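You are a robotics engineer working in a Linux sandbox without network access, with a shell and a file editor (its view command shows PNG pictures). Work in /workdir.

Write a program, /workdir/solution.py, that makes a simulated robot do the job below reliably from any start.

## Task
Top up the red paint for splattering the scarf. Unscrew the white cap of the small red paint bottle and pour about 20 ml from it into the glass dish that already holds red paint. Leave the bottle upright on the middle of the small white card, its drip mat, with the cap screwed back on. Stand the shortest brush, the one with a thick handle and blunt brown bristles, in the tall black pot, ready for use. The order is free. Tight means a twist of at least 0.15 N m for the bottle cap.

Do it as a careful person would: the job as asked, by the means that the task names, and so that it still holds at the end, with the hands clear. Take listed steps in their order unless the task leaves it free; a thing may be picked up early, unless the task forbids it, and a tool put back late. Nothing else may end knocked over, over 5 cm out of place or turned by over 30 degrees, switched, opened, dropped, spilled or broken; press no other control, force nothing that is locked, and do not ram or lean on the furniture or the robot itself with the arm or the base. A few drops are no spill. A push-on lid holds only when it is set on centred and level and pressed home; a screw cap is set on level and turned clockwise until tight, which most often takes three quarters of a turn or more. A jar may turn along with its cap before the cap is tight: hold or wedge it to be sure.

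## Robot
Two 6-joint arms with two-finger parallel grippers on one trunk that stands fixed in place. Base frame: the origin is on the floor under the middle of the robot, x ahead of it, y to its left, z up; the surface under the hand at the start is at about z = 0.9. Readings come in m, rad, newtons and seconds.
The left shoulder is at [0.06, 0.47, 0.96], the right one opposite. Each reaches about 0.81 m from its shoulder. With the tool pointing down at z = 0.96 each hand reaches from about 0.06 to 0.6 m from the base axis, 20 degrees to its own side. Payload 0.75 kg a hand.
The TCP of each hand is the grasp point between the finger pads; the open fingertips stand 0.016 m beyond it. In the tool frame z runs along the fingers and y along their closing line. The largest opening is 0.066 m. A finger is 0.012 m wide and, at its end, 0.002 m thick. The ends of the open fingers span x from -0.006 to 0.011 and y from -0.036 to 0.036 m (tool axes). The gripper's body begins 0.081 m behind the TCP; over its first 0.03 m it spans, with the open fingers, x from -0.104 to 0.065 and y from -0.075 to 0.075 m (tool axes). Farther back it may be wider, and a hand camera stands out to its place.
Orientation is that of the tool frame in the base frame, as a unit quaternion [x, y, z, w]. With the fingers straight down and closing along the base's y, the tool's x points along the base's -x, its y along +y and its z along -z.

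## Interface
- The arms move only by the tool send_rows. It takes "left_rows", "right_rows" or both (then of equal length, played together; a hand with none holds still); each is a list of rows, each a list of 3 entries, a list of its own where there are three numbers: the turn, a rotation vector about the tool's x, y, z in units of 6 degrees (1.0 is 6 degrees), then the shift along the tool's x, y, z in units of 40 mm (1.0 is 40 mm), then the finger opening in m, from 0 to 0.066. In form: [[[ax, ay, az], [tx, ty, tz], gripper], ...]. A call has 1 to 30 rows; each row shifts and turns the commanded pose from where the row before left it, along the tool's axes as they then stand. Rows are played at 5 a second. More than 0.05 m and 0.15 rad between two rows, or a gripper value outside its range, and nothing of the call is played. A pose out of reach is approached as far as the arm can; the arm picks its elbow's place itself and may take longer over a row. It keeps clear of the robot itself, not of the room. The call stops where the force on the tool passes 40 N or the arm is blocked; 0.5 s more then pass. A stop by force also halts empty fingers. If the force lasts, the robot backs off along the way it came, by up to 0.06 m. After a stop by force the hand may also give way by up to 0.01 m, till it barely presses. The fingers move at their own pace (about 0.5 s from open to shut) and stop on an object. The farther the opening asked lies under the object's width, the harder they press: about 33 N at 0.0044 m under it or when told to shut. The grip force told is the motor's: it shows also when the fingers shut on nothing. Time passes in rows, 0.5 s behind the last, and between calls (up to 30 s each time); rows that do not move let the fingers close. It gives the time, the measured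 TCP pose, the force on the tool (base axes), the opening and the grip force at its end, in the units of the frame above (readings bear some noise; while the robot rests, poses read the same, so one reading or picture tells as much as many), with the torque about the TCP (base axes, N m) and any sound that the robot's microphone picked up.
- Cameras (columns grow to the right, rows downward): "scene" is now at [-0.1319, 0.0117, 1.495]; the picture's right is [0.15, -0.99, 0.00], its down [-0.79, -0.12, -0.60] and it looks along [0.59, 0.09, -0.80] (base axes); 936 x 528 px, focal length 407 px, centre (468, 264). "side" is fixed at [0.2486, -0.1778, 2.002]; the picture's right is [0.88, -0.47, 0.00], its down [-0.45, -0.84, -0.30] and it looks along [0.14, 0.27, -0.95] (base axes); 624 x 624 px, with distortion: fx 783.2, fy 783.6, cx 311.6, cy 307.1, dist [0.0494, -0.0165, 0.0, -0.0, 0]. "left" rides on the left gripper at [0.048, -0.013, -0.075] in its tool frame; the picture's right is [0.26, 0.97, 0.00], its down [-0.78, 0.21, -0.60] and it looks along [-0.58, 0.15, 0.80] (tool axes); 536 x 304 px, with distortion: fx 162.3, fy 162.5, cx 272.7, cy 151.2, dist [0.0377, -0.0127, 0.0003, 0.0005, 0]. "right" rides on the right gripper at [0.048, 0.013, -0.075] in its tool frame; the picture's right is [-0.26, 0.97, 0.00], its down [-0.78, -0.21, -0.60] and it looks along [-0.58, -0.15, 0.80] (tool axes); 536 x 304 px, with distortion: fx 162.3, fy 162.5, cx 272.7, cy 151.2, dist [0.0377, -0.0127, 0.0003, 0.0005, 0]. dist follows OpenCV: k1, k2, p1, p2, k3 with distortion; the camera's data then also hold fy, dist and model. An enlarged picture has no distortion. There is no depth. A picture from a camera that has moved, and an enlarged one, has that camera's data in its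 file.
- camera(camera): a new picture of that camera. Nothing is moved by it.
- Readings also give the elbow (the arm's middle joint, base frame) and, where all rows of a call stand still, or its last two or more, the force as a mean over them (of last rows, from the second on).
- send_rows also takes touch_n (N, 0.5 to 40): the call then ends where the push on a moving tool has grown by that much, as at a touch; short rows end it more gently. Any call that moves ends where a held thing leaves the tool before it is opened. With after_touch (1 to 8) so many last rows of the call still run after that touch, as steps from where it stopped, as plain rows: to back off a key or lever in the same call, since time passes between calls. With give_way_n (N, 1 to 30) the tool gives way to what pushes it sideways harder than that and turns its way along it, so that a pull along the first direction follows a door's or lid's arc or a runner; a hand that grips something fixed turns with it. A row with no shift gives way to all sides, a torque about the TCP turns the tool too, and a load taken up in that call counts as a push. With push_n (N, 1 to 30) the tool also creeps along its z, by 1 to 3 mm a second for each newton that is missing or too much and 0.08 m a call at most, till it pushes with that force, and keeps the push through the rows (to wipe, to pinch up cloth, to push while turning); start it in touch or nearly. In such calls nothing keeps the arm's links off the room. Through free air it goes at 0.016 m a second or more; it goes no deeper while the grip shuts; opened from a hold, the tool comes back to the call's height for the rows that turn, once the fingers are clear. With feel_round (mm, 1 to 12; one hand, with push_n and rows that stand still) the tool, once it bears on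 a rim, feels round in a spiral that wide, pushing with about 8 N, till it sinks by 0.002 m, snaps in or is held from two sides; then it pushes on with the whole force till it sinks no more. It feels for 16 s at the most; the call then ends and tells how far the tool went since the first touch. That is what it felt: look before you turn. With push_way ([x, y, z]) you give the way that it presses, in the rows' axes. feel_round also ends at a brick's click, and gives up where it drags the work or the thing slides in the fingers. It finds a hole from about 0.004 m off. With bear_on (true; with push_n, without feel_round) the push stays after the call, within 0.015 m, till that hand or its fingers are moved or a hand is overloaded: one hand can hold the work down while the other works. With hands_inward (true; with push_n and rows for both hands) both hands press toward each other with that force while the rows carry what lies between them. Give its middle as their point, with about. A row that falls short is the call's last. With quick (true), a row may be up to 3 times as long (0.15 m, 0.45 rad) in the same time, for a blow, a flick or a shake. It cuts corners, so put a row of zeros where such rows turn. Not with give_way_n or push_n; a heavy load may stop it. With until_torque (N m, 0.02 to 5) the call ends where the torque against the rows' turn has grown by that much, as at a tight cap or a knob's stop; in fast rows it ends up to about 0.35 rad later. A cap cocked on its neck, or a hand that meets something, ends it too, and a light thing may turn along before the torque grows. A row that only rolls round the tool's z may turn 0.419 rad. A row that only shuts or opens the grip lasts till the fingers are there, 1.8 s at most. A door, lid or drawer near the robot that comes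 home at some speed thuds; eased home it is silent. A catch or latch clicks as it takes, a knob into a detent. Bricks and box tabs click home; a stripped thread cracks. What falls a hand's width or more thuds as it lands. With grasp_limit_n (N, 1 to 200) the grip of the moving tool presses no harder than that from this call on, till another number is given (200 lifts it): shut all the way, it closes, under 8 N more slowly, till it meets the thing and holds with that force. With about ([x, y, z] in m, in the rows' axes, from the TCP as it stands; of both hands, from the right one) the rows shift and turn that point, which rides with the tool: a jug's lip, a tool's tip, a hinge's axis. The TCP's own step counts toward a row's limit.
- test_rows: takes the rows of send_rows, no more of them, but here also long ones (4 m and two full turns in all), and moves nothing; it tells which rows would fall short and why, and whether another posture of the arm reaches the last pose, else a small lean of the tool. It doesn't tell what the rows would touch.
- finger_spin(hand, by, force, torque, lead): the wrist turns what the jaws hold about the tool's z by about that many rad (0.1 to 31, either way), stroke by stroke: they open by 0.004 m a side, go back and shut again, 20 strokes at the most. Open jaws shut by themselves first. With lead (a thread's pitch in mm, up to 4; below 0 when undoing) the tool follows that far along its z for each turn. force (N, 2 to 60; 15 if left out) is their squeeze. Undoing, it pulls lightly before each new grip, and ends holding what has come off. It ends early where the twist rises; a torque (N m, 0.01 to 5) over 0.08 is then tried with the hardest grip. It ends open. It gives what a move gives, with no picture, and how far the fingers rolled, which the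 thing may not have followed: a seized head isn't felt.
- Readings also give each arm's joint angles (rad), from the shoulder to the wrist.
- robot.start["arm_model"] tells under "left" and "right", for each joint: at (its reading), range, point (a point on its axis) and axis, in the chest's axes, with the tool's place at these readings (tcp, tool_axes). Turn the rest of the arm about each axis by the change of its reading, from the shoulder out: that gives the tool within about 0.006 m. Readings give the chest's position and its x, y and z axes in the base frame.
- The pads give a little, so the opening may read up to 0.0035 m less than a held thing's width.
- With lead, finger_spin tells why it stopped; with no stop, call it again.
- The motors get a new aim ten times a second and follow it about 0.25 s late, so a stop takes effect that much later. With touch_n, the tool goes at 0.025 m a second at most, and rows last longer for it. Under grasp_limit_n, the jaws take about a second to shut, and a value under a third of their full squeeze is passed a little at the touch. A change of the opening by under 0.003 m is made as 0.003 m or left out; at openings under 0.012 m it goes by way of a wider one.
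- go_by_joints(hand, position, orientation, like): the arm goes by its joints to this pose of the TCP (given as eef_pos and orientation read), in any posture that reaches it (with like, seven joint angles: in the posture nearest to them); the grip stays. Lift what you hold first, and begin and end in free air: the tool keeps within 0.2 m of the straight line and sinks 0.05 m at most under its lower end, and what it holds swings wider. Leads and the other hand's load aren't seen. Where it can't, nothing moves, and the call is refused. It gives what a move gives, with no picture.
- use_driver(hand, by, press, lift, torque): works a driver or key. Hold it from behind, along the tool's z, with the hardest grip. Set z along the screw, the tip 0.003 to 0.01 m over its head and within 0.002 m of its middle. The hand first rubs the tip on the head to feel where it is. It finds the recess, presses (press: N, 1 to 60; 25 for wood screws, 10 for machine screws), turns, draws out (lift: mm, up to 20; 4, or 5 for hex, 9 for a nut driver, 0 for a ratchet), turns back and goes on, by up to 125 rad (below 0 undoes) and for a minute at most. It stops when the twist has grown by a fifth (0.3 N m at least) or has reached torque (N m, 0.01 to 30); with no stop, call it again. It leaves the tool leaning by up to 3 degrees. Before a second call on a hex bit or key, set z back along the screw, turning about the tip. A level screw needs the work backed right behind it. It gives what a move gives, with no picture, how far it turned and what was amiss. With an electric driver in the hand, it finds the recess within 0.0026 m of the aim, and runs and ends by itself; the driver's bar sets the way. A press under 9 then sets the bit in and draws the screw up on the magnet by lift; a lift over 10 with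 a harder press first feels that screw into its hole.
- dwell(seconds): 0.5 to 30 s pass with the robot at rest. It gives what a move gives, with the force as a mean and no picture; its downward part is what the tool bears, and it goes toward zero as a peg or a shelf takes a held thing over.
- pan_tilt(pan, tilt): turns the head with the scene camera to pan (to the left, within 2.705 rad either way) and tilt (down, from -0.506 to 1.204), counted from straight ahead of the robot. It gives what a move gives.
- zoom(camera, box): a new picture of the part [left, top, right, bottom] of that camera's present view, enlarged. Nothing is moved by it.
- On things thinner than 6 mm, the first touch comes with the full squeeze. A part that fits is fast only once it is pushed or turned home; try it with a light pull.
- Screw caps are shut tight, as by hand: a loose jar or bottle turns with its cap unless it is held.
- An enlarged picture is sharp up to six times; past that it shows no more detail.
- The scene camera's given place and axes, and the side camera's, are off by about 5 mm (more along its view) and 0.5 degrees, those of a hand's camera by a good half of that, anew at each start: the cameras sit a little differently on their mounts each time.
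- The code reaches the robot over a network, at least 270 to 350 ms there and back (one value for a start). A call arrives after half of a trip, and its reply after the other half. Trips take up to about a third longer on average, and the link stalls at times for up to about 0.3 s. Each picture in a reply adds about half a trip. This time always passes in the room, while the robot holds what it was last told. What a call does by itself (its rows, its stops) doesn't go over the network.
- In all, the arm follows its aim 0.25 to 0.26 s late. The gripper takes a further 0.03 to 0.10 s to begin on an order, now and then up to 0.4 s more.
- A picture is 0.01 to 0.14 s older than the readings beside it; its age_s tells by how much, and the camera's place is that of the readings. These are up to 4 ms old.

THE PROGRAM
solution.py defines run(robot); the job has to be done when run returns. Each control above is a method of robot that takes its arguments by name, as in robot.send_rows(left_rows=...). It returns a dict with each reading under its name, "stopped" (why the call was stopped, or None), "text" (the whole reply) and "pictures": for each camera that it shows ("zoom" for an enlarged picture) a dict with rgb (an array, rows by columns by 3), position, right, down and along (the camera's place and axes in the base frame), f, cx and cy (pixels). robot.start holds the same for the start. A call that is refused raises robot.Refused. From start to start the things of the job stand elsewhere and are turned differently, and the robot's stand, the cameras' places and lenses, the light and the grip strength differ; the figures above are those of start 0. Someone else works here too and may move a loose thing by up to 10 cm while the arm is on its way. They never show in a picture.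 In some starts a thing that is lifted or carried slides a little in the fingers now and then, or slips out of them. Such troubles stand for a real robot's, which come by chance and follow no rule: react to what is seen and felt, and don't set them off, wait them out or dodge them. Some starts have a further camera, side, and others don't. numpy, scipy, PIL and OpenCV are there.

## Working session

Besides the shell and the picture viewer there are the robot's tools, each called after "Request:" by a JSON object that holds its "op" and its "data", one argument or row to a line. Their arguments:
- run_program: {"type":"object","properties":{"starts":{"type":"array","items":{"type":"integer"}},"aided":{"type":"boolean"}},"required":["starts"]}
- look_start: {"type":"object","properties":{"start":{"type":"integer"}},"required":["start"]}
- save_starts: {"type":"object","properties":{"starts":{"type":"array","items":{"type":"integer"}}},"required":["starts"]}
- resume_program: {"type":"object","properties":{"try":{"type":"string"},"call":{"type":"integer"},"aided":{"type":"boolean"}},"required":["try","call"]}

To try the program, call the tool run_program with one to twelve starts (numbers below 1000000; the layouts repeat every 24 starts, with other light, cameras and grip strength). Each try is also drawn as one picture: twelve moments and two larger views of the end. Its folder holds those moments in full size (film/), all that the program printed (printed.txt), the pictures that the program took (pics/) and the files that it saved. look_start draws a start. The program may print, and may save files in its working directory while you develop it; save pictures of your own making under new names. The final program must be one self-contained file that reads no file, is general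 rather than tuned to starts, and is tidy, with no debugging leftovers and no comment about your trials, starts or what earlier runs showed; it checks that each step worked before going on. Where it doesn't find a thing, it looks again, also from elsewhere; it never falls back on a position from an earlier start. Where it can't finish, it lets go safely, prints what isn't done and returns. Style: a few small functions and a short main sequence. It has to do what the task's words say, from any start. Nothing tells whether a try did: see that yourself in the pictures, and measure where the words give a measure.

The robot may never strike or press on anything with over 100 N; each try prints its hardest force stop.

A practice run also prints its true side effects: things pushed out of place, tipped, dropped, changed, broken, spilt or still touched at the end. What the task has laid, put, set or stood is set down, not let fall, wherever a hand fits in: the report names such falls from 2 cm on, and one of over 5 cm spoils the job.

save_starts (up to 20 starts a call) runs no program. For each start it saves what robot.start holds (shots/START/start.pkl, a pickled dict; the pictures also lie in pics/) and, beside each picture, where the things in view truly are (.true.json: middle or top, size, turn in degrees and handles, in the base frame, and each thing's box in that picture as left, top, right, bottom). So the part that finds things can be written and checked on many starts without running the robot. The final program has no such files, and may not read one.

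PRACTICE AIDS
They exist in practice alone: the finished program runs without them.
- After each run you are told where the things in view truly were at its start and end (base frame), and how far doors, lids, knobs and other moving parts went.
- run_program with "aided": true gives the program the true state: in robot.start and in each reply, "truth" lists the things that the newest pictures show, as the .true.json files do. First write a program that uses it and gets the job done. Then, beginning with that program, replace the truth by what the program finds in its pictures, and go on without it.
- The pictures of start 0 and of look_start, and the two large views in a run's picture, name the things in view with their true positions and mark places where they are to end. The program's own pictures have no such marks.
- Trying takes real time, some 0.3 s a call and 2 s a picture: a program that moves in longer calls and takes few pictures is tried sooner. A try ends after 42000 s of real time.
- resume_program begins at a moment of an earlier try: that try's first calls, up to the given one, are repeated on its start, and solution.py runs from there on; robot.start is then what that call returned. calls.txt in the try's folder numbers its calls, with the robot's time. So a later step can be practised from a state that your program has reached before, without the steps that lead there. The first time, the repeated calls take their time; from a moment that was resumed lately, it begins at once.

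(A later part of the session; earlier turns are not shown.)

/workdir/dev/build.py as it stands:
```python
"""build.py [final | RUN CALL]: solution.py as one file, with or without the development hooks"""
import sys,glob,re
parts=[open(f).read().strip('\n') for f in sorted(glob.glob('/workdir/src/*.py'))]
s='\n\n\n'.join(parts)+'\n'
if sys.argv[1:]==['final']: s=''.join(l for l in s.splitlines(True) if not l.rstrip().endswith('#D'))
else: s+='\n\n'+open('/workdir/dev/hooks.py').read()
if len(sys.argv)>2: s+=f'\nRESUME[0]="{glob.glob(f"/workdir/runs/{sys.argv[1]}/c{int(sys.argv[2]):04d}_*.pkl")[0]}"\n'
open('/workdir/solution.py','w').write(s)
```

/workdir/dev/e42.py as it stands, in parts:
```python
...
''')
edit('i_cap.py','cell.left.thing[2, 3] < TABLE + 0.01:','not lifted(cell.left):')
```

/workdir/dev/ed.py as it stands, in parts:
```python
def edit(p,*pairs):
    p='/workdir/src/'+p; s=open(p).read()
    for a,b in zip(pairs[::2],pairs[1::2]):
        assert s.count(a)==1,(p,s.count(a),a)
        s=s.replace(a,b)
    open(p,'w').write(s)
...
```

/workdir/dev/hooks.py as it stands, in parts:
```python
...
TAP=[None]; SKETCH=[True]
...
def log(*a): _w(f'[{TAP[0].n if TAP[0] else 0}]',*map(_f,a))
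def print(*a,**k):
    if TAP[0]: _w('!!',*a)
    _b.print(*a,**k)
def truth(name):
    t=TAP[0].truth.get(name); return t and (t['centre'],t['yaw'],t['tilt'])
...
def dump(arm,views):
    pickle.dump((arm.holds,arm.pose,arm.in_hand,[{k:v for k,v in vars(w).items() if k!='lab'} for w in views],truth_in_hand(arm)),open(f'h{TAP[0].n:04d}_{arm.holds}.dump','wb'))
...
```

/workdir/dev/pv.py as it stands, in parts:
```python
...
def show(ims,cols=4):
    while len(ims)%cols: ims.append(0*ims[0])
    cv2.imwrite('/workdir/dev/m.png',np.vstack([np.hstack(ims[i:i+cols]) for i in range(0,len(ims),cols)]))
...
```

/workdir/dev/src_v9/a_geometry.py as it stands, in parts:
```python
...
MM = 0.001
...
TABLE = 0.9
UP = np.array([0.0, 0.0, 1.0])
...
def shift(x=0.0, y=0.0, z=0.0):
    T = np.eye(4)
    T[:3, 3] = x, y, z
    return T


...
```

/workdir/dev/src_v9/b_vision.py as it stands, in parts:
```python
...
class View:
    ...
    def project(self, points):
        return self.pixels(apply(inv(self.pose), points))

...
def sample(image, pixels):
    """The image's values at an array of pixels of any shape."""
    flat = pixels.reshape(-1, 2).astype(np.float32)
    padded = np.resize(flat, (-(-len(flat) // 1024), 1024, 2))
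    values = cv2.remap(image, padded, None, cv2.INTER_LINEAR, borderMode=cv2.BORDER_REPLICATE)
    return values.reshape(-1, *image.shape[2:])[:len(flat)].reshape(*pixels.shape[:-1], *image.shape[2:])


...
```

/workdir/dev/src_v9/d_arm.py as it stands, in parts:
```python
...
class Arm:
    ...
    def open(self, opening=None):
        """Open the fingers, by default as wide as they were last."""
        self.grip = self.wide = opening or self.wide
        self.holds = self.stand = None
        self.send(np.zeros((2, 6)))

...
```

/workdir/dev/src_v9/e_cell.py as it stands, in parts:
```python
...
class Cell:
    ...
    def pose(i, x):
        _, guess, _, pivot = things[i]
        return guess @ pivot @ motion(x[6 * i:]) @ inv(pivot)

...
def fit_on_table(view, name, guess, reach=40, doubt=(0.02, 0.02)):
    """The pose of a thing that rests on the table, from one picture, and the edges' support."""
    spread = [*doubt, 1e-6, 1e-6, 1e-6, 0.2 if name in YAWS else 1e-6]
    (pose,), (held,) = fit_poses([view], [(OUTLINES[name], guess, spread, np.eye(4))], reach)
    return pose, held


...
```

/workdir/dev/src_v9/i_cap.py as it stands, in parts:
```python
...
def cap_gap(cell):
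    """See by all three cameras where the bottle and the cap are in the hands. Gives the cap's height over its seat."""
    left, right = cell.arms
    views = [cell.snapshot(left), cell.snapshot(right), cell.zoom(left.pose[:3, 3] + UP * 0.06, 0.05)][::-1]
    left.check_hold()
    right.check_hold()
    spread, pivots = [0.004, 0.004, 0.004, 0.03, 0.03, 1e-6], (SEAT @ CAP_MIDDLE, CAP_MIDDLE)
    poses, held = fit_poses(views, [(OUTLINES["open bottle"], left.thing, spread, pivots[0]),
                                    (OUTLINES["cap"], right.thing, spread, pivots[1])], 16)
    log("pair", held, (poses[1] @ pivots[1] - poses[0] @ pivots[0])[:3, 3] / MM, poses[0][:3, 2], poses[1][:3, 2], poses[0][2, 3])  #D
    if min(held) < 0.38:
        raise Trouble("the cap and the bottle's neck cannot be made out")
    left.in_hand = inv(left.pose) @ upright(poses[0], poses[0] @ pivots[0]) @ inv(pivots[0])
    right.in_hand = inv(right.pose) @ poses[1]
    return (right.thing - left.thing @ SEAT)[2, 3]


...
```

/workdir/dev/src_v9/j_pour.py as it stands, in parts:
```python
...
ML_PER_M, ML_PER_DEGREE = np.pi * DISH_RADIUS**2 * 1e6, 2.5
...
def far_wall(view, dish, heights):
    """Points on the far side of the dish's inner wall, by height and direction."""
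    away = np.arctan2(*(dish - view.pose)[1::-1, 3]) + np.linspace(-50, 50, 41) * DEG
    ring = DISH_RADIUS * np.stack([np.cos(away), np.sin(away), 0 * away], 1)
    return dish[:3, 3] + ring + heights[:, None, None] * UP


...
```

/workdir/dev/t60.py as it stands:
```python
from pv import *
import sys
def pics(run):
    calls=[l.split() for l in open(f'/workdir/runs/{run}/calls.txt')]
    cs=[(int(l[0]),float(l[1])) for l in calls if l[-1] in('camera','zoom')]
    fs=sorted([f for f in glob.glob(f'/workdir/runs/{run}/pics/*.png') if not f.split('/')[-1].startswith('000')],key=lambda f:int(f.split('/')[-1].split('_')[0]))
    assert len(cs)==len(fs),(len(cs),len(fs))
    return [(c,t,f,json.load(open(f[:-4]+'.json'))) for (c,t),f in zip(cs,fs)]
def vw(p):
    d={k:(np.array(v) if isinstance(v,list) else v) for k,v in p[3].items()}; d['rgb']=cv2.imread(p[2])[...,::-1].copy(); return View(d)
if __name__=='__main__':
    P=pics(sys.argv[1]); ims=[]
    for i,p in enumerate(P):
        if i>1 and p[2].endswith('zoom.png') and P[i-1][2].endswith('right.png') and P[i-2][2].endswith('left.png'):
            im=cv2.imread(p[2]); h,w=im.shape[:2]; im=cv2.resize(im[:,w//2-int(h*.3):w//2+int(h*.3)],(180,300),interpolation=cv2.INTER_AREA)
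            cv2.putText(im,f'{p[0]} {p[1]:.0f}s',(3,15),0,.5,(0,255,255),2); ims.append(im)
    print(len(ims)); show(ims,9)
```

View /workdir/dev/m.png

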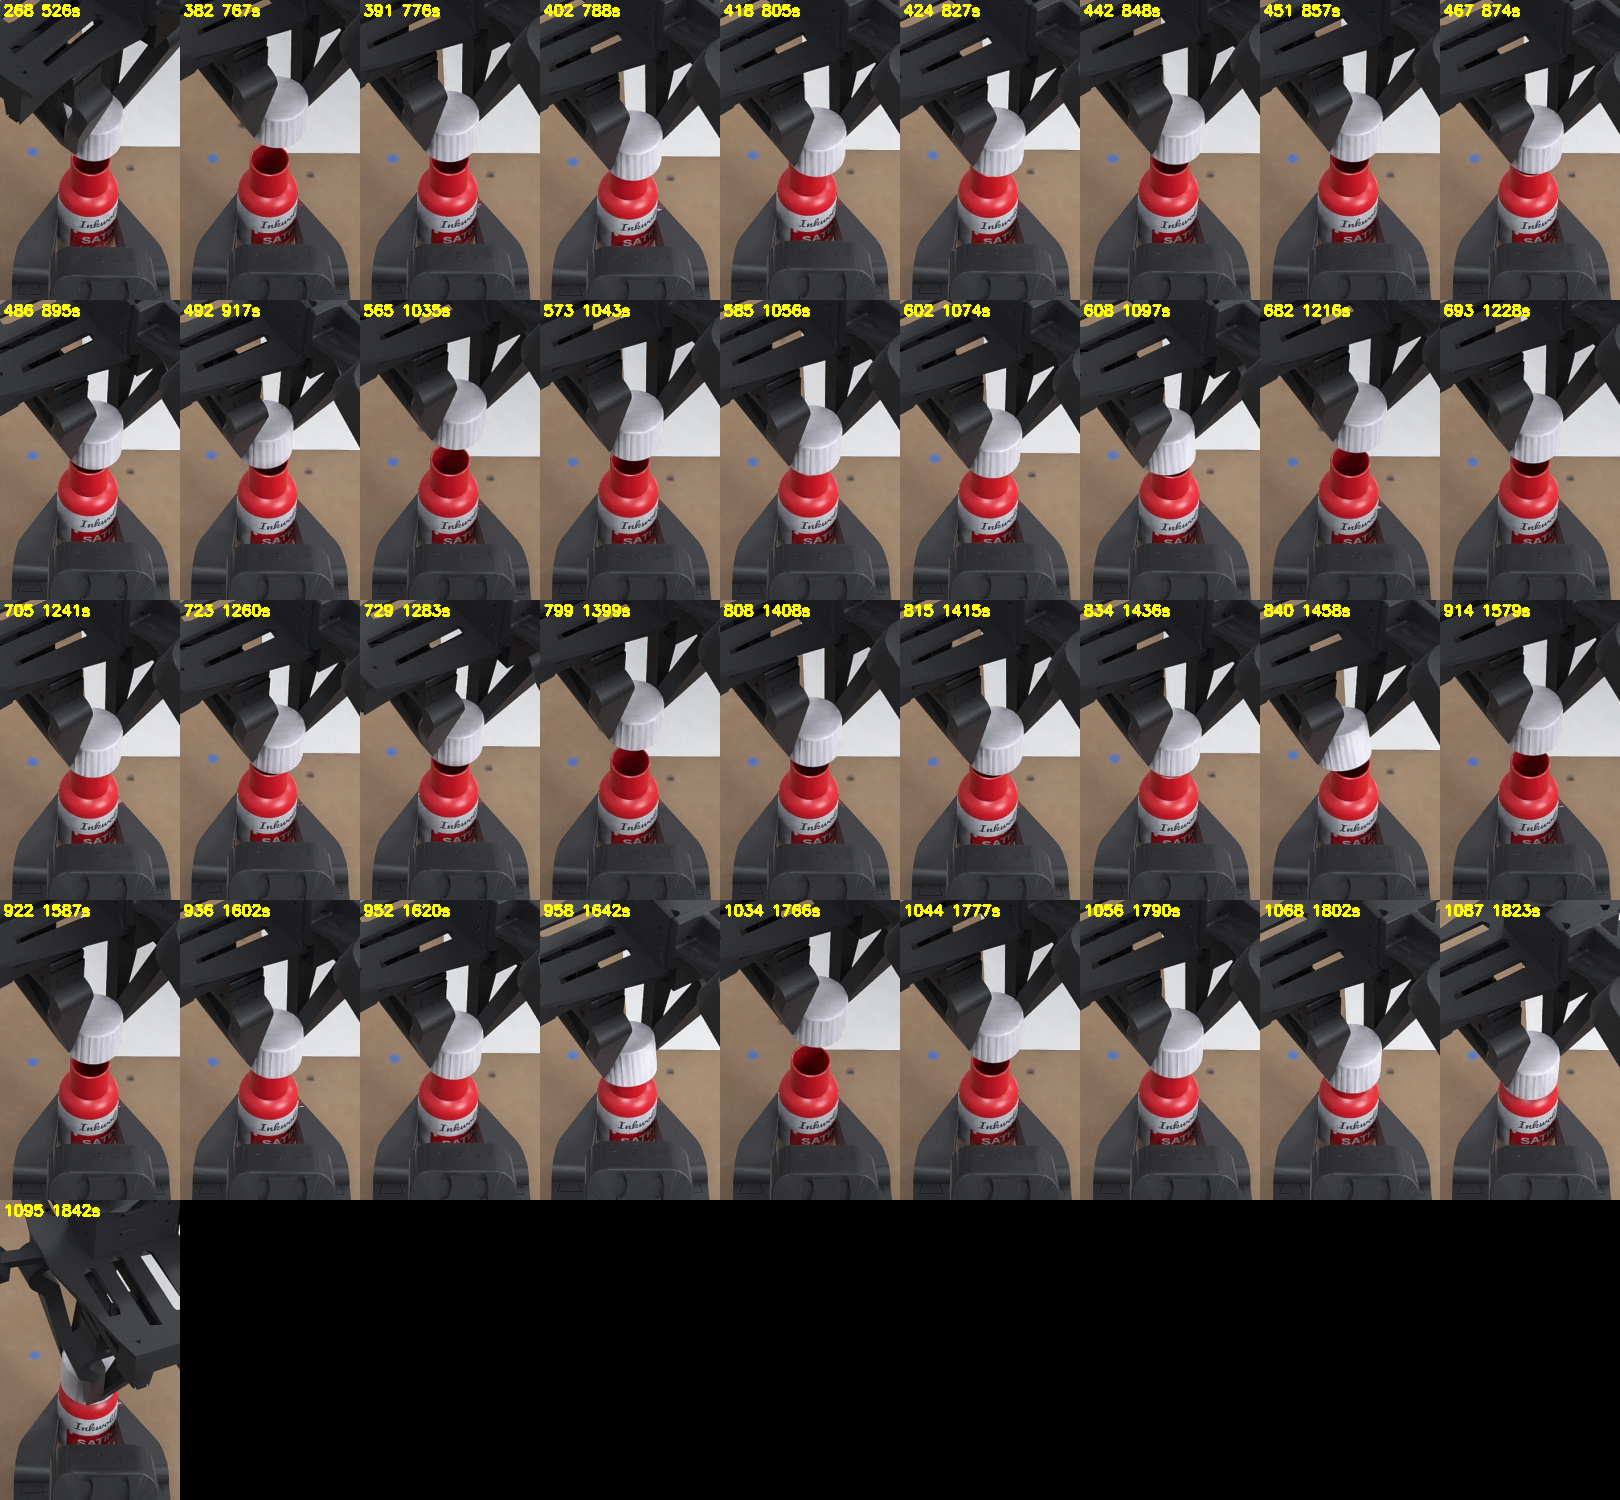

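```bash
cd /workdir/dev; cat > t61.py <<'E'
from t60 import *
def level(v,guess):
    dish,held=fit_on_table(v,'dish',guess,60)
    heights=np.arange(8,33,.1)*MM
    wall=sample(v.lab,v.project(far_wall(v,dish,heights)))
    edge=np.minimum(np.linalg.norm(wall[10:]-wall[:-10],axis=2),15).mean(1)
    pk=[i for i in range(8,len(edge)-8) if edge[i]>4.5 and edge[i]==edge[i-8:i+9].max()]
    if not pk: return None,held,dish
    near=slice(pk[0]-8,pk[0]+9)
    return np.average(heights[5:][near],weights=np.maximum(edge[near]-.6*edge[pk[0]],0)),held,dish
ims=[]
for d in sorted(glob.glob(f'/workdir/runs/{sys.argv[1]}_start*')):
    run=d.split('/')[-1]; P=pics(run); L=[]
    for i,p in enumerate(P):
        if p[2].endswith('zoom.png') and p[3]['f']>1500:
            v=vw(p); c=v.rgb[200:330,400:540].reshape(-1,3).astype(float)
            dirn=v.pose[:3,:3]@np.r_[(v.size/2-v.centre)/v.f,1]; pt=v.pose[:3,3]+dirn*(TABLE+.02-v.pose[2,3])/dirn[2]
            dist=np.linalg.norm(pt-v.pose[:3,3])
            if (c[:,0]>1.8*c[:,1]).mean()>.7 and v.size[1]/2/v.f*dist<.11:
                h,held,dish=level(v,shift(*pt[:2],TABLE))
                if held>.55 and h: L.append((p[0],h,v,dish,v.size[1]/2/v.f*dist))
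    sel=[l for l in L if l[4]<min(m[4] for m in L)*1.02]
    print(run,[f'{(l[1]-sel[0][1])*ML_PER_M:.1f}' for l in sel],f'first {sel[0][1]/MM:.1f} mm',flush=True)
    for l in (sel[0],sel[-1]):
        v=l[2]; c=v.project(l[3][:3,3]+UP*.018).astype(int); h=int(v.f*.045/np.linalg.norm(l[3][:3,3]-v.pose[:3,3]))
        im=cv2.resize(cv2.getRectSubPix(v.rgb[...,::-1].copy(),(2*h,2*h),tuple(map(float,c))),(250,250),interpolation=cv2.INTER_AREA)
        cv2.putText(im,f'{run[9:]} {l[1]/MM:.1f}mm',(3,15),0,.5,(0,255,255),2); ims.append(im)
show(ims,6)
E
python t61.py 051
```

```text
051_start124 ['0.0', '0.0', '0.2', '0.1', '0.2', '0.1', '0.1', '-0.0', '0.0', '0.3', '-3.6', '0.3', '5.8', '17.0', '20.8', '20.8', '20.9'] first 17.7 mm
051_start125 ['0.0', '0.0', '0.0', '0.0', '0.0', '-0.0', '0.0', '0.0', '0.1', '0.2', '3.8', '12.9', '18.4', '18.3', '18.4'] first 17.0 mm
051_start126 ['0.0', '-0.1', '-0.2', '8.4', '17.4', '20.0'] first 17.1 mm
051_start127 ['0.0', '0.0', '0.0', '3.0', '12.0', '17.8', '20.6'] first 16.9 mm
051_start130 ['0.0', '0.2', '0.1', '0.1', '0.2', '0.1', '-0.1', '0.2', '0.2', '0.2', '0.4', '9.0', '16.3', '19.5', '19.7', '19.8'] first 16.8 mm
051_start131 ['0.0', '-3.0', '-3.0', '-3.0', '-3.2', '-3.3', '-3.0', '-3.0', '-3.0', '-3.0', '-3.0', '6.8', '17.6', '17.5', '17.5'] first 16.9 mm
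051_start132 ['0.0', '3.1', '3.2', '3.2', '-0.0', '1.9'] first 15.9 mm
051_start133 ['0.0', '2.4', '2.4', '0.9', '-0.2', '2.7', '2.5', '0.2', '-0.1', '2.7', '0.0', '2.5', '2.7', '7.9', '17.0', '21.8', '21.6', '21.8'] first 16.1 mm
051_start134 ['0.0', '0.0', '-0.0', '0.0', '0.1', '0.0', '-0.0', '-0.1', '-0.1', '-0.2', '-0.2', '3.4', '13.3', '17.9', '18.1', '18.1'] first 17.2 mm
051_start135 ['0.0', '0.6', '0.6', '9.2', '18.1', '21.0'] first 16.9 mm
051_start136 ['0.0', '0.0', '0.2', '0.0', '-0.1', '0.1', '0.2', '0.1', '0.3', '-0.2', '0.1', '3.3', '14.0', '19.8', '19.7', '19.7'] first 16.4 mmTraceback (most recent call last):
  File "/workdir/dev/t61.py", line 23, in <module>
    print(run,[f'{(l[1]-sel[0][1])*ML_PER_M:.1f}' for l in sel],f'first {sel[0][1]/MM:.1f} mm',flush=True)
                                                                         ~~~^^^
IndexError: list index out of range
```

View /workdir/dev/m.png

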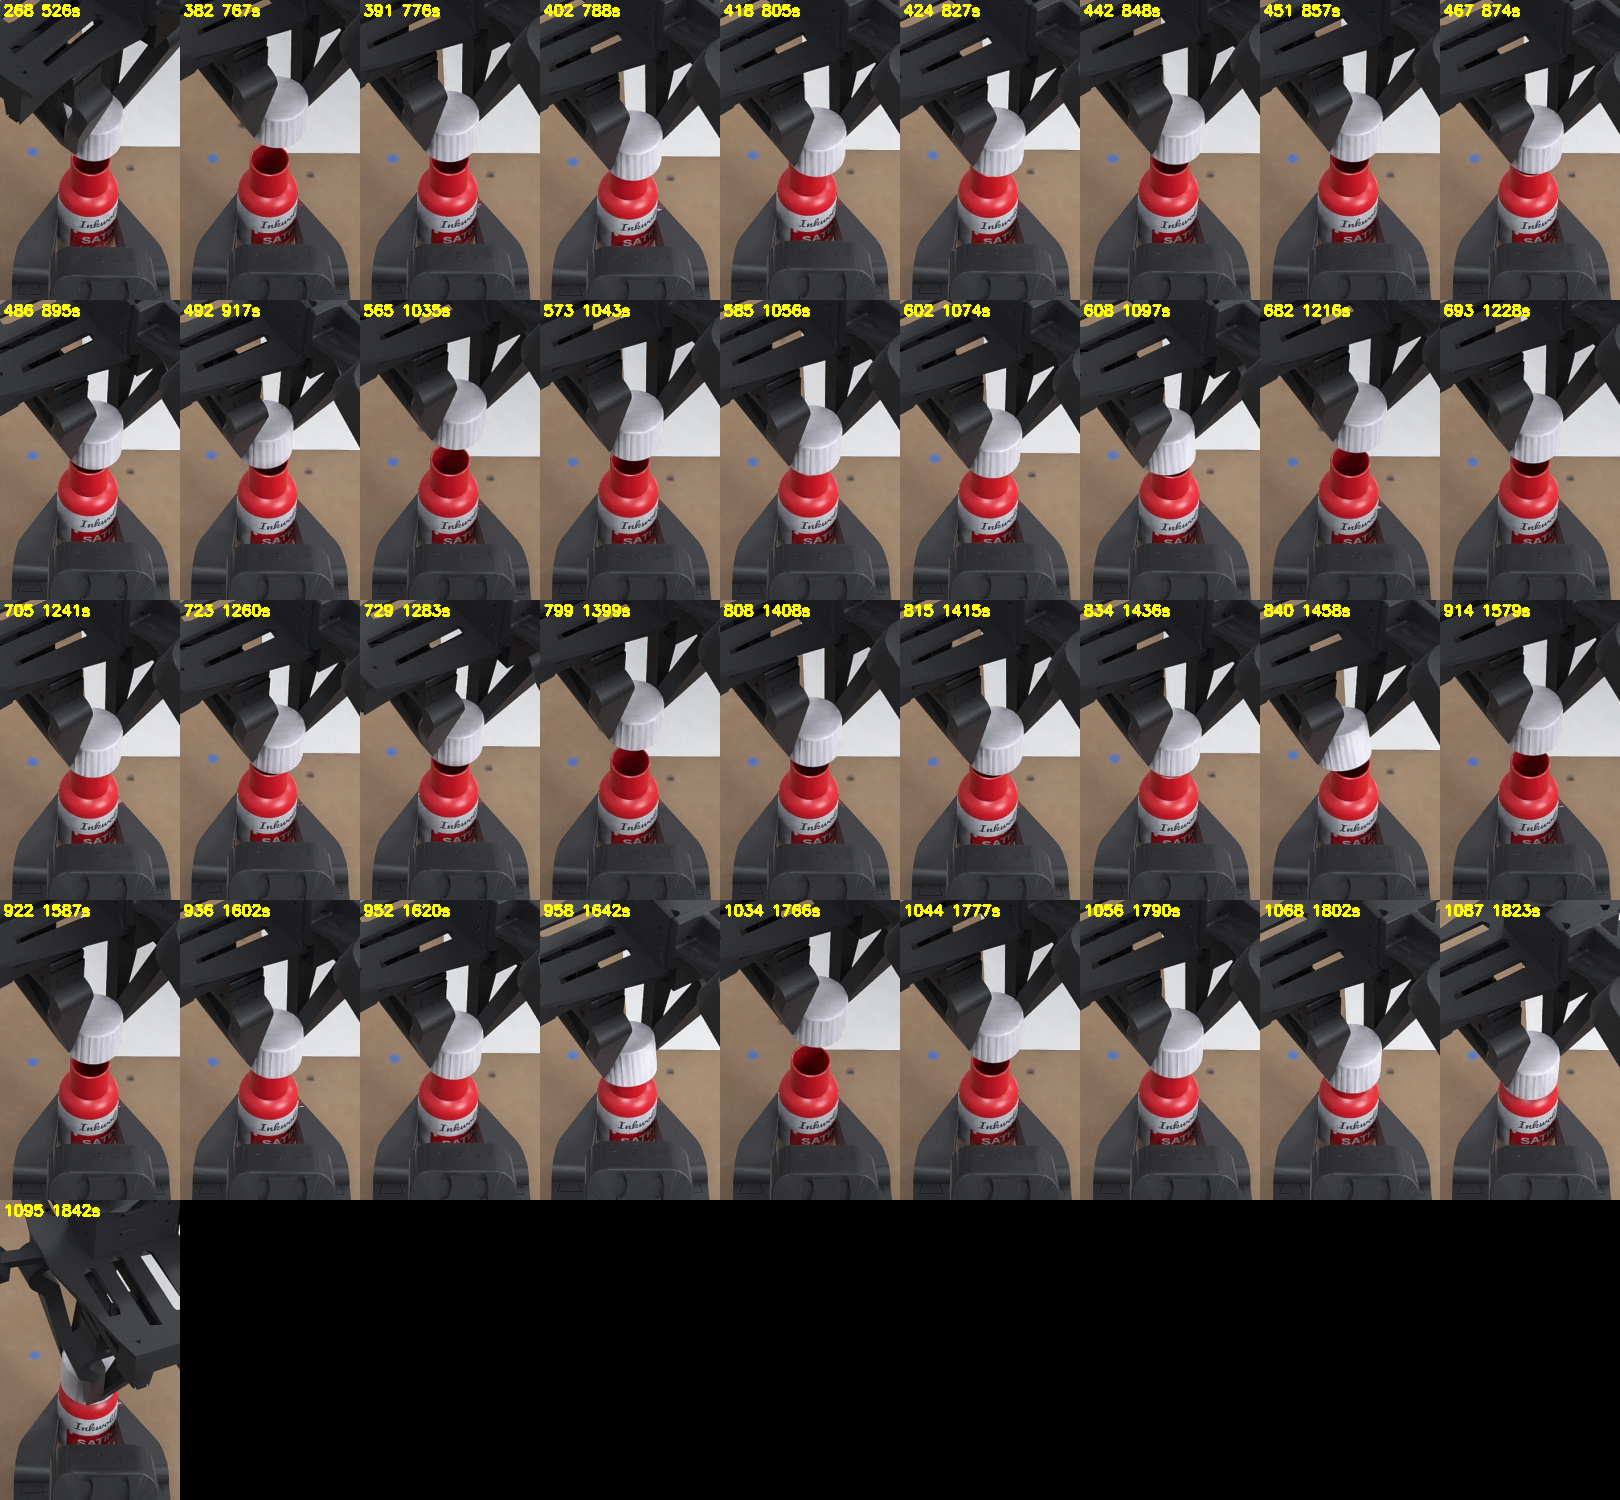

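```bash
cd /workdir/dev; python - <<'E'
s=open('t61.py').read()
s=s.replace("P=pics(run); L=[]","P=pics(run); L=[]; C={int(l.split()[0]):l.split()[-1] for l in open(d+'/calls.txt')}")
s=s.replace("p[3]['f']>1500:","p[3]['f']>1500 and C[p[0]-1]=='send_rows':")
s=s.replace(".mean()>.7 and v.size[1]/2/v.f*dist<.11",".mean()>.3")
s=s.replace("sel=[l for l in L if l[4]<min(m[4] for m in L)*1.02]","sel=L")
s=s.replace("if held>.55 and h:","if held>.45 and h:")
s=s.replace("f'{(l[1]-sel[0][1])*ML_PER_M:.1f}' for l in sel","f'{l[0]}:{(l[1]-sel[0][1])*ML_PER_M:.1f}' for l in sel")
open('t61.py','w').write(s)
E
python t61.py 051
```

```text
051_start124 ['360:0.0', '371:-3.9', '382:0.0', '393:5.6', '404:16.7', '415:20.5'] first 17.8 mm
051_start125 ['283:0.0', '294:0.0', '305:0.1', '316:3.8', '327:12.9', '338:18.4'] first 17.0 mm
051_start126 ['366:0.0', '377:-0.1', '388:-0.2', '399:8.4', '410:17.4', '421:20.0'] first 17.1 mm
051_start127 ['318:0.0', '329:0.0', '340:0.0', '351:3.0', '362:12.0', '373:17.8', '384:20.6'] first 16.9 mm
051_start130 ['267:0.0', '278:0.0', '289:0.0', '300:0.3', '311:8.9', '322:16.1', '333:19.3'] first 16.8 mm
051_start131 ['321:0.0', '332:-0.0', '343:-0.0', '354:9.8', '365:20.6'] first 15.9 mm
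051_start132 ['362:0.0', '373:2.8', '384:1.9', '395:4.6', '406:17.1', '417:22.0'] first 15.9 mm
051_start133 ['440:0.0', '451:2.4', '462:2.6', '473:7.9', '484:17.0', '495:21.7'] first 16.1 mm
051_start134 ['326:0.0', '337:-0.1', '348:-0.1', '359:3.5', '370:13.4', '381:18.0'] first 17.2 mm
051_start135 ['301:0.0', '312:0.6', '323:0.6', '334:9.2', '345:18.1', '356:21.0'] first 16.9 mm
051_start136 ['324:0.0', '335:-0.5', '346:-0.2', '357:3.0', '368:13.7', '379:19.5'] first 16.5 mm
051_start137 ['329:0.0', '340:0.1', '351:0.1', '362:0.3', '373:10.7', '384:16.3', '395:19.4'] first 17.2 mm
```

View /workdir/dev/m.png

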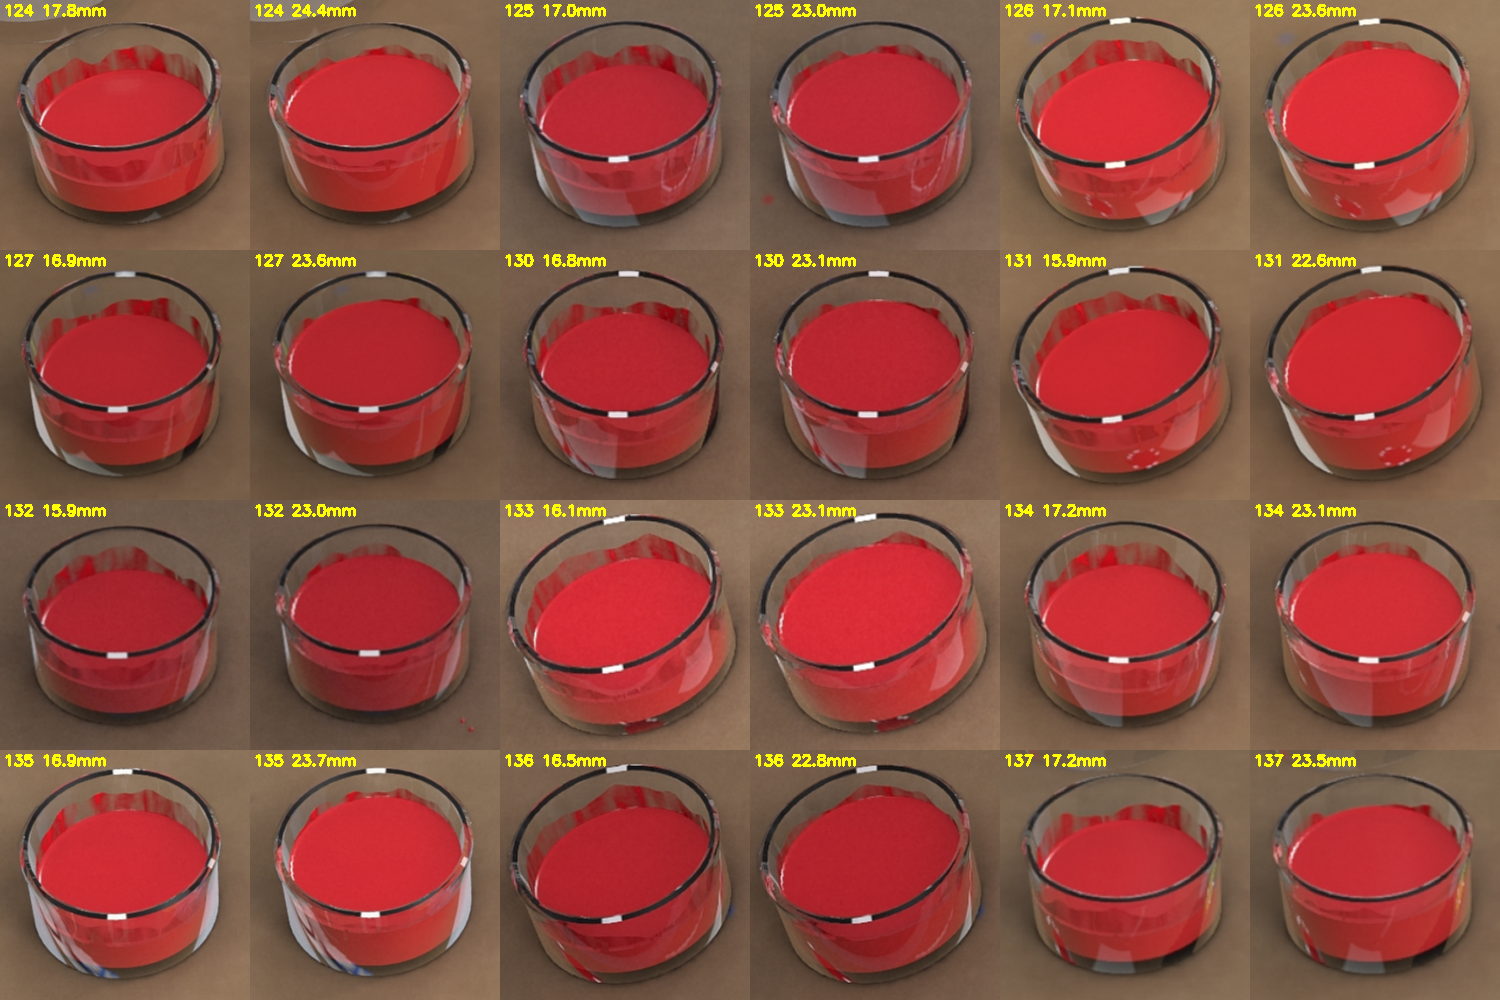

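```bash
cd /workdir; for d in runs/04[0279]_start*; do echo -n "$d: "; grep -E "\] poured" $d/log.txt | awk '{printf "%.1f ", $3}'; grep -m1 -E "\] level" $d/log.txt | awk '{print " | first",$3,$4}'; done
```

```text
runs/040_start30: 0.0 0.1 0.0 0.1 0.0  | first 0.907 [[16.9
runs/040_start31: 0.0 0.0 -0.0 9.3 16.7 20.0  | first 0.7907 [[16.9
runs/040_start32: 0.0 0.1 0.0 -0.0 0.1  | first 0.8605 [[16.9
runs/040_start33: 0.0 0.0 0.0 4.9 15.9 19.2  | first 0.9535 [[17.1
runs/040_start34: 0.0 -0.1 -0.1 -0.2 0.0 0.0 0.0  | first 0.8837 [[16.9
runs/040_start35: 0.0 -0.1 0.1 8.5 17.0 20.3  | first 0.8605 [[16.7
runs/040_start36: 0.0 -0.0 -0.0 4.3 13.8 18.7  | first 0.8605 [[16.9
runs/040_start37: 0.0 0.0 0.0 -0.1 0.0  | first 0.8837 [[16.7
runs/040_start38: 0.0 0.0 -0.0 -0.0 0.0  | first 0.9302 [[17
runs/040_start39: 0.0 0.3 0.3 0.3 0.3  | first 0.907 [[16.9
runs/040_start40: 0.0 -0.1 -0.2 7.9 16.8 19.8  | first 0.8372 [[16.6
runs/040_start41: 0.0 0.0 -0.1 -0.1 0.0 11.7 11.5 19.7  | first 0.8372 [[17.2
runs/042_start42: 0.0 0.0 -0.0 4.4 18.3  | first 0.907 [[16.9
runs/042_start43: 0.0 0.1 1.8 11.4 18.1  | first 0.907 [[17
runs/042_start44: 0.0 -0.0 0.0 3.6 3.5 12.0 18.6  | first 0.8837 [[16.9
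runs/042_start45: 0.0 0.1 0.1 6.3 15.4 19.7  | first 0.8605 [[16.9
runs/042_start46: 0.0 0.1 0.0 10.0 17.9 20.8  | first 0.8605 [[17.2
runs/042_start47: 0.0 -0.0 0.0 5.3 12.9 17.3 19.8  | first 0.8605 [[17
runs/042_start48: 0.0 0.1 0.0 -0.0 5.3 15.4 20.1  | first 0.8837 [[17
runs/042_start49: 0.0 -0.2 -0.1 3.6 13.6 18.6  | first 0.814 [[16.9
runs/042_start50: 0.0 -0.1 -0.1 8.3 17.9 20.2  | first 0.907 [[17
runs/042_start51: 0.0 -0.1 -0.0 8.5 17.1 20.5  | first 0.8605 [[17.1
runs/042_start52: 0.0 0.0 -0.0 4.6 13.7 18.8  | first 0.8837 [[17
runs/042_start53: 0.0 -0.1 -0.2 3.7 12.8 18.4  | first 0.8605 [[17
runs/047_start102: 0.0 -0.0 0.0 9.4 17.5 20.8  | first 0.8605 [[16.8
runs/047_start103: 0.0 -0.1 -0.0 6.4 15.3 18.8  | first 0.8837 [[17.1
runs/047_start104: 0.0 0.0 0.1 11.1 18.6  | first 0.907 [[17
runs/047_start105: 0.0 0.1 0.0 4.8 15.2 19.3  | first 0.8837 [[17.1
runs/047_start106: 0.0 0.0 0.0 2.2 13.2 19.8  | first 0.9302 [[16.8
runs/047_start107: 0.0 0.1 0.0 5.8 14.6 19.0  | first 0.8372 [[16.8
runs/047_start108: 0.0 -0.2 0.0 7.5 16.1 20.1  | first 0.8837 [[17
runs/047_start109: 0.0 0.0 0.1 6.7 15.6 19.2  | first 0.8605 [[16.7
runs/047_start110: 0.0 -0.0 -0.0 3.1 13.5 17.8 20.0  | first 0.907 [[17
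runs/047_start111: 0.0 0.2 0.2 2.9 10.6 18.2  | first 0.8605 [[16.8
runs/047_start112: 0.0 0.4 5.1 5.1 5.2 16.4 20.3  | first 0.8837 [[16.8
runs/047_start113: 0.0 0.0 0.1 9.4 18.0  | first 0.8837 [[17
runs/049_start114: 0.0 0.1 2.1 11.3 17.9 20.7  | first 0.8605 [[16.9
runs/049_start115: 0.0 -0.1 0.1 2.8 12.3 18.2  | first 0.8605 [[17.1
runs/049_start116: 0.0 -0.0 -0.0 2.7 12.4 18.2  | first 0.8372 [[16.9
runs/049_start117: 0.0 0.1 0.1 3.0 12.8 18.5  | first 0.8605 [[17.1
runs/049_start118: 0.0 -0.1 0.1 3.4 12.8 19.2  | first 0.8372 [[17
runs/049_start119: 0.0 -0.1 0.2 11.3 11.3 13.3 17.7 19.8  | first 0.8605 [[17.1
runs/049_start120: 0.0 -0.0 -0.0 6.1 6.2 6.1 12.4 18.4  | first 0.9302 [[16.9
runs/049_start121: 0.0 -0.2 -0.1 4.8 14.7 19.2  | first 0.8372 [[16.8
runs/049_start122: 0.0 0.1 0.0 6.8 17.0 17.5 21.3  | first 0.9302 [[16.8
runs/049_start123: 0.0 -0.0 -0.1 6.3 15.6 19.9  | first 0.8372 [[17
runs/049_start128: 0.0 -0.1 0.0 5.2 15.4 19.0  | first 0.8605 [[16.9
runs/049_start129: 0.0 0.1 0.1 10.6 18.1  | first 0.9302 [[17
```

```bash
cd /workdir; cat dev/core.py; grep -h "pair" runs/04[79]_start*/log.txt | awk '{print $3,$4}' | tr -d '[]' | python -c "
import sys,numpy as np
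a=np.loadtxt(sys.stdin); print(len(a),np.percentile(a,[1,5,25,50,75],axis=0).round(2))"; for d in runs/04[0279]_start*; do echo -n "$(grep -c '\] pair' $d/log.txt) "; done; echo; for d in runs/051_start*; do python dev/t60.py ${d#runs/} 2>/dev/null || (cd dev; python t60.py ${d#runs/}); done | tr '\n' ' '
```

```text
import glob as _g
for _f in sorted(_g.glob('/workdir/src/*.py'))+['/workdir/dev/hooks.py']:
    exec(compile(open(_f).read(), _f, 'exec'))
171 [[0.52 0.61]
 [0.56 0.76]
 [0.61 0.82]
 [0.66 0.85]
 [0.71 0.87]]
7 7 7 7 7 7 7 7 7 7 7 7 7 7 14 7 7 7 7 7 7 7 7 7 7 8 7 7 7 7 7 7 7 7 7 7 8 7 7 7 7 8 7 7 7 7 7 7 
7 37 7 7 12 7 7 7 11 8 7 7 
```

```bash
cd /workdir/dev; python - <<'E'
from ed import *
edit('i_cap.py','''    spread, pivots = [0.004,''','''    dump_pair(cell, views)  #D
    spread, pivots = [0.004,''')
open('hooks.py','a').write('''def dump_pair(cell,views):
    l,r=cell.arms
    pickle.dump((l.pose,l.in_hand,r.pose,r.in_hand,[{k:v for k,v in vars(w).items() if k!='lab'} for w in views],truth('paint bottle'),truth('bottle cap')),open(f'p{TAP[0].n:04d}.dump','wb'))
    if truth('bottle cap'): log('truepair',(np.array(truth('bottle cap')[0])-truth('paint bottle')[0])/MM,truth('paint bottle')[2],truth('bottle cap')[2])
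''')
E
cd ..; python dev/build.py; grep -n dump_pair solution.py; df -h /workdir | tail -1
```

```text
1510:    dump_pair(cell, views)  #D
1974:def dump_pair(cell,views):
/dev/vda        252G   25G   57G  31% /
```

Request:
{"op": "run_program", "data": {
  "starts": [125,130,134],
  "aided": true
}}

```text
start 125: the program ran to its end; ended at 967 s after 518 calls; force stops 0; side effects: none; picture: runs/052_start125/film.png
truly, at the start (base frame, m): paint bottle middle [0.501, -0.1, 0.948], turned -90.0 degrees; red paint dish middle [0.455, 0.106, 0.918], turned -177.0 degrees; blank gift card middle [0.425, -0.09, 0.9], turned 0.0 degrees; stencil brush middle [0.286, -0.13, 0.907], turned -91.0 degrees; brush pot middle [0.606, -0.131, 0.962], turned 43.0 degrees; bottle cap middle [0.502, -0.1, 0.988], turned -90.0 degrees
truly, at the end (base frame, m): paint bottle middle [0.423, -0.088, 0.948], turned -93.0 degrees; red paint dish middle [0.455, 0.106, 0.918], turned -177.0 degrees; blank gift card middle [0.425, -0.09, 0.9], turned 0.0 degrees; stencil brush middle [0.606, -0.136, 0.975], turned -162.0 degrees; brush pot middle [0.606, -0.131, 0.962], turned 43.0 degrees
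The job is done.

start 130: the program ran to its end; ended at 898 s after 516 calls; force stops 0; side effects: none; picture: runs/052_start130/film.png
truly, at the start (base frame, m): paint bottle middle [0.501, -0.1, 0.948], turned -90.0 degrees; red paint dish middle [0.414, 0.039, 0.918], turned -77.0 degrees; blank gift card middle [0.425, -0.09, 0.9], turned 0.0 degrees; stencil brush middle [0.313, -0.252, 0.907], turned -16.0 degrees; brush pot middle [0.626, -0.147, 0.962], turned -14.0 degrees
truly, at the end (base frame, m): paint bottle middle [0.425, -0.088, 0.948], turned -91.0 degrees; red paint dish middle [0.414, 0.039, 0.918], turned -77.0 degrees; blank gift card middle [0.425, -0.09, 0.9], turned 0.0 degrees; stencil brush middle [0.619, -0.148, 0.977], turned -165.0 degrees; brush pot middle [0.626, -0.147, 0.962], turned -14.0 degrees
The job is done.

start 134: the program ran to its end; ended at 919 s after 509 calls; force stops 0; side effects: none; picture: runs/052_start134/film.png
truly, at the start (base frame, m): paint bottle middle [0.501, -0.1, 0.948], turned -90.0 degrees; red paint dish middle [0.449, 0.014, 0.918], turned -139.0 degrees; blank gift card middle [0.425, -0.09, 0.9], turned 0.0 degrees; stencil brush middle [0.301, -0.178, 0.907], turned 61.0 degrees; brush pot middle [0.579, -0.113, 0.962], turned 94.0 degrees
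truly, at the end (base frame, m): paint bottle middle [0.425, -0.09, 0.948], turned -31.0 degrees; red paint dish middle [0.449, 0.014, 0.918], turned -139.0 degrees; blank gift card middle [0.425, -0.09, 0.9], turned 0.0 degrees; stencil brush middle [0.591, -0.111, 0.979], turned 10.0 degrees; brush pot middle [0.579, -0.113, 0.962], turned 94.0 degrees
The job is done.
```

```bash
cd /workdir; python dev/build.py final; cmp solution.py dev/final_051.py && echo same; for s in 125 130 134; do grep -E "pair|calibrated|held cap" runs/052_start$s/log.txt | cut -c1-170; echo; done; ls runs/052_start125/*.pkl; ls shots | tr '\n' ' '
```

```text
same
[81] calibrated 0.8549 [0.06949 0.1717 0.5972 0.1351]
[271] truepair [ 1.  1. 74.] 1 1
[271] pair [0.6939 0.8551] [ 0.4  0.4 31.8] [ 0.002 -0.     1.   ] [-0.013  0.01   1.   ] 0.9021
[369] held cap [-1.5 -0.1 -0.8  1.3 -3.8 -0. ] 0.9192 [true [ 0.2 -2.1  3.4] 0]
[381] truepair [ 2.  1. 82.] 0 1
[381] pair [0.7087 0.8367] [ 2.8  0.7 39.7] [-0.01   0.006  1.   ] [-0.006 -0.016  1.   ] 0.9031
[393] truepair [-1.  1. 77.] 0 2
[393] pair [0.685 0.8786] [-0.6  0.7 35.3] [-0.004  0.004  1.   ] [ 0.003 -0.001  1.   ] 0.9029
[406] truepair [ 0.  0. 65.] 0 2
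[406] pair [0.6134 0.8503] [-0.3  0.1 25.1] [-0.009 -0.     1.   ] [0.001 0.01  1.   ] 0.9012
[421] truepair [ 1.  0. 52.] 0 2
[421] pair [0.5795 0.8523] [ 0.9  0.  11.1] [-0.009  0.012  1.   ] [-0.004  0.012  1.   ] 0.9015
[433] truepair [ 1.  0. 43.] 0 1
[433] pair [0.5801 0.8571] [0.  0.4 1.8] [ 0.006 -0.011  1.   ] [-0.01  -0.004  1.   ] 0.901
[441] truepair [ 1.  0. 41.] 1 1
[441] pair [0.6122 0.8667] [ 0.093  0.179 -0.728] [ 0.006 -0.009  1.   ] [ 0.006 -0.029  1.   ] 0.9007

[80] calibrated 0.8851 [0.06872 0.1208 0.1501 0.07679]
[263] truepair [-1.  1. 79.] 0 0
[263] pair [0.7586 0.8406] [-0.3  0.9 37.3] [-0.003 -0.001  1.   ] [-0.012 -0.014  1.   ] 0.9
[374] held cap [ 0.5  0.1 -1.5  1.1 -9.7 -0. ] 0.9697 [true [ 3.5 -2.5  7.3] 0]
[387] truepair [-1. -3. 80.] 0 1
[387] pair [0.711 0.9034] [-0.6 -2.7 38.9] [-0.002  0.011  1.   ] [-0.01  -0.008  1.   ] 0.9027
[395] truepair [ 0. -1. 76.] 1 2
[395] pair [0.7558 0.8808] [ 0.1 -0.8 35. ] [-0.007  0.02   1.   ] [0.006 0.005 1.   ] 0.9032
[411] truepair [-1.  0. 63.] 1 2
[411] pair [0.7014 0.8808] [-0.5  0.1 22.5] [-0.004  0.011  1.   ] [ 0.013 -0.001  1.   ] 0.9043
[421] truepair [ 1.  0. 50.] 1 2
[421] pair [0.6633 0.8543] [ 0.6  0.3 10.1] [-0.028  0.004  1.   ] [0.01  0.002 1.   ] 0.9025
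[435] truepair [ 1.  0. 43.] 1 1
[435] pair [0.665 0.8446] [-0.7  0.1  3.7] [0.005 0.005 1.   ] [ 0.002 -0.005  1.   ] 0.9005
[443] truepair [ 1.  0. 40.] 1 1
[443] pair [0.6419 0.8519] [0.6 0.2 6.6] [ 0.003 -0.008  1.   ] [ 0.026 -0.014  1.   ] 0.899

[79] calibrated 0.8614 [0.03817 0.1196 0.1623 0.1855]
[266] truepair [ 0. -2. 77.] 0 1
[266] pair [0.7121 0.8345] [ 0.1 -1.3 34.7] [-0.012  0.001  1.   ] [ 0.    -0.006  1.   ] 0.9011
[363] held cap [ 0.6 -1.4 -0.4  1.9 -0.6  0.1] 0.8854 [true [-5.3  4.3  7.7] 0]
[378] truepair [ 0. -2. 84.] 1 0
[378] pair [0.7129 0.8824] [ 0.  -2.5 43. ] [-0.008  0.007  1.   ] [-0.014 -0.028  1.   ] 0.9042
[386] truepair [-1.  0. 76.] 1 3
[386] pair [0.7198 0.8675] [-1.3 -0.2 35.1] [-0.001  0.006  1.   ] [0.004 0.011 1.   ] 0.9043
[398] truepair [ 1.  0. 64.] 1 3
[398] pair [0.6863 0.9013] [ 0.6 -0.4 23.4] [-0.007  0.023  1.   ] [-0.003  0.021  1.   ] 0.9048
[411] truepair [ 0.  0. 50.] 1 3
[411] pair [0.6734 0.8618] [-0.1 -0.2  9.6] [-0.023  0.005  1.   ] [0.004 0.029 1.   ] 0.9038
[421] truepair [ 0.  0. 43.] 0 0
[421] pair [0.6354 0.8742] [-0.1  0.7  3.2] [-0.013  0.001  1.   ] [-0.022 -0.008  1.   ] 0.9018
[429] truepair [ 0.  0. 41.] 1 1
[429] pair [0.6599 0.8491] [-0.005  0.898  0.161] [-0.001  0.003  1.   ] [0.014 0.003 1.   ] 0.9027

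runs/052_start125/c0000_prepare.pkl
runs/052_start125/c0081_stand_brush.pkl
runs/052_start125/c0147_open_bottle.pkl
runs/052_start125/c0271_pour.pkl
runs/052_start125/c0341_close_bottle.pkl
runs/052_start125/c0444_free_hands.pkl
runs/052_start125/c0452_place_bottle.pkl
0 1 10 11 12 13 14 15 16 17 18 19 2 20 21 22 23 24 25 26 27 28 29 3 30 31 32 33 34 35 36 37 38 39 4 5 6 7 8 9 
```

Request:
{"op": "save_starts", "data": {
  "starts": [125,130,134]
}}

```text
shots/125: start.pkl, pics/000_scene.true.json, pics/000_right.true.json, pics/000_left.true.json, pics/000_side.true.json
shots/130: start.pkl, pics/000_scene.true.json, pics/000_right.true.json, pics/000_left.true.json, pics/000_side.true.json
shots/134: start.pkl, pics/000_scene.true.json, pics/000_right.true.json, pics/000_left.true.json, pics/000_side.true.json
```

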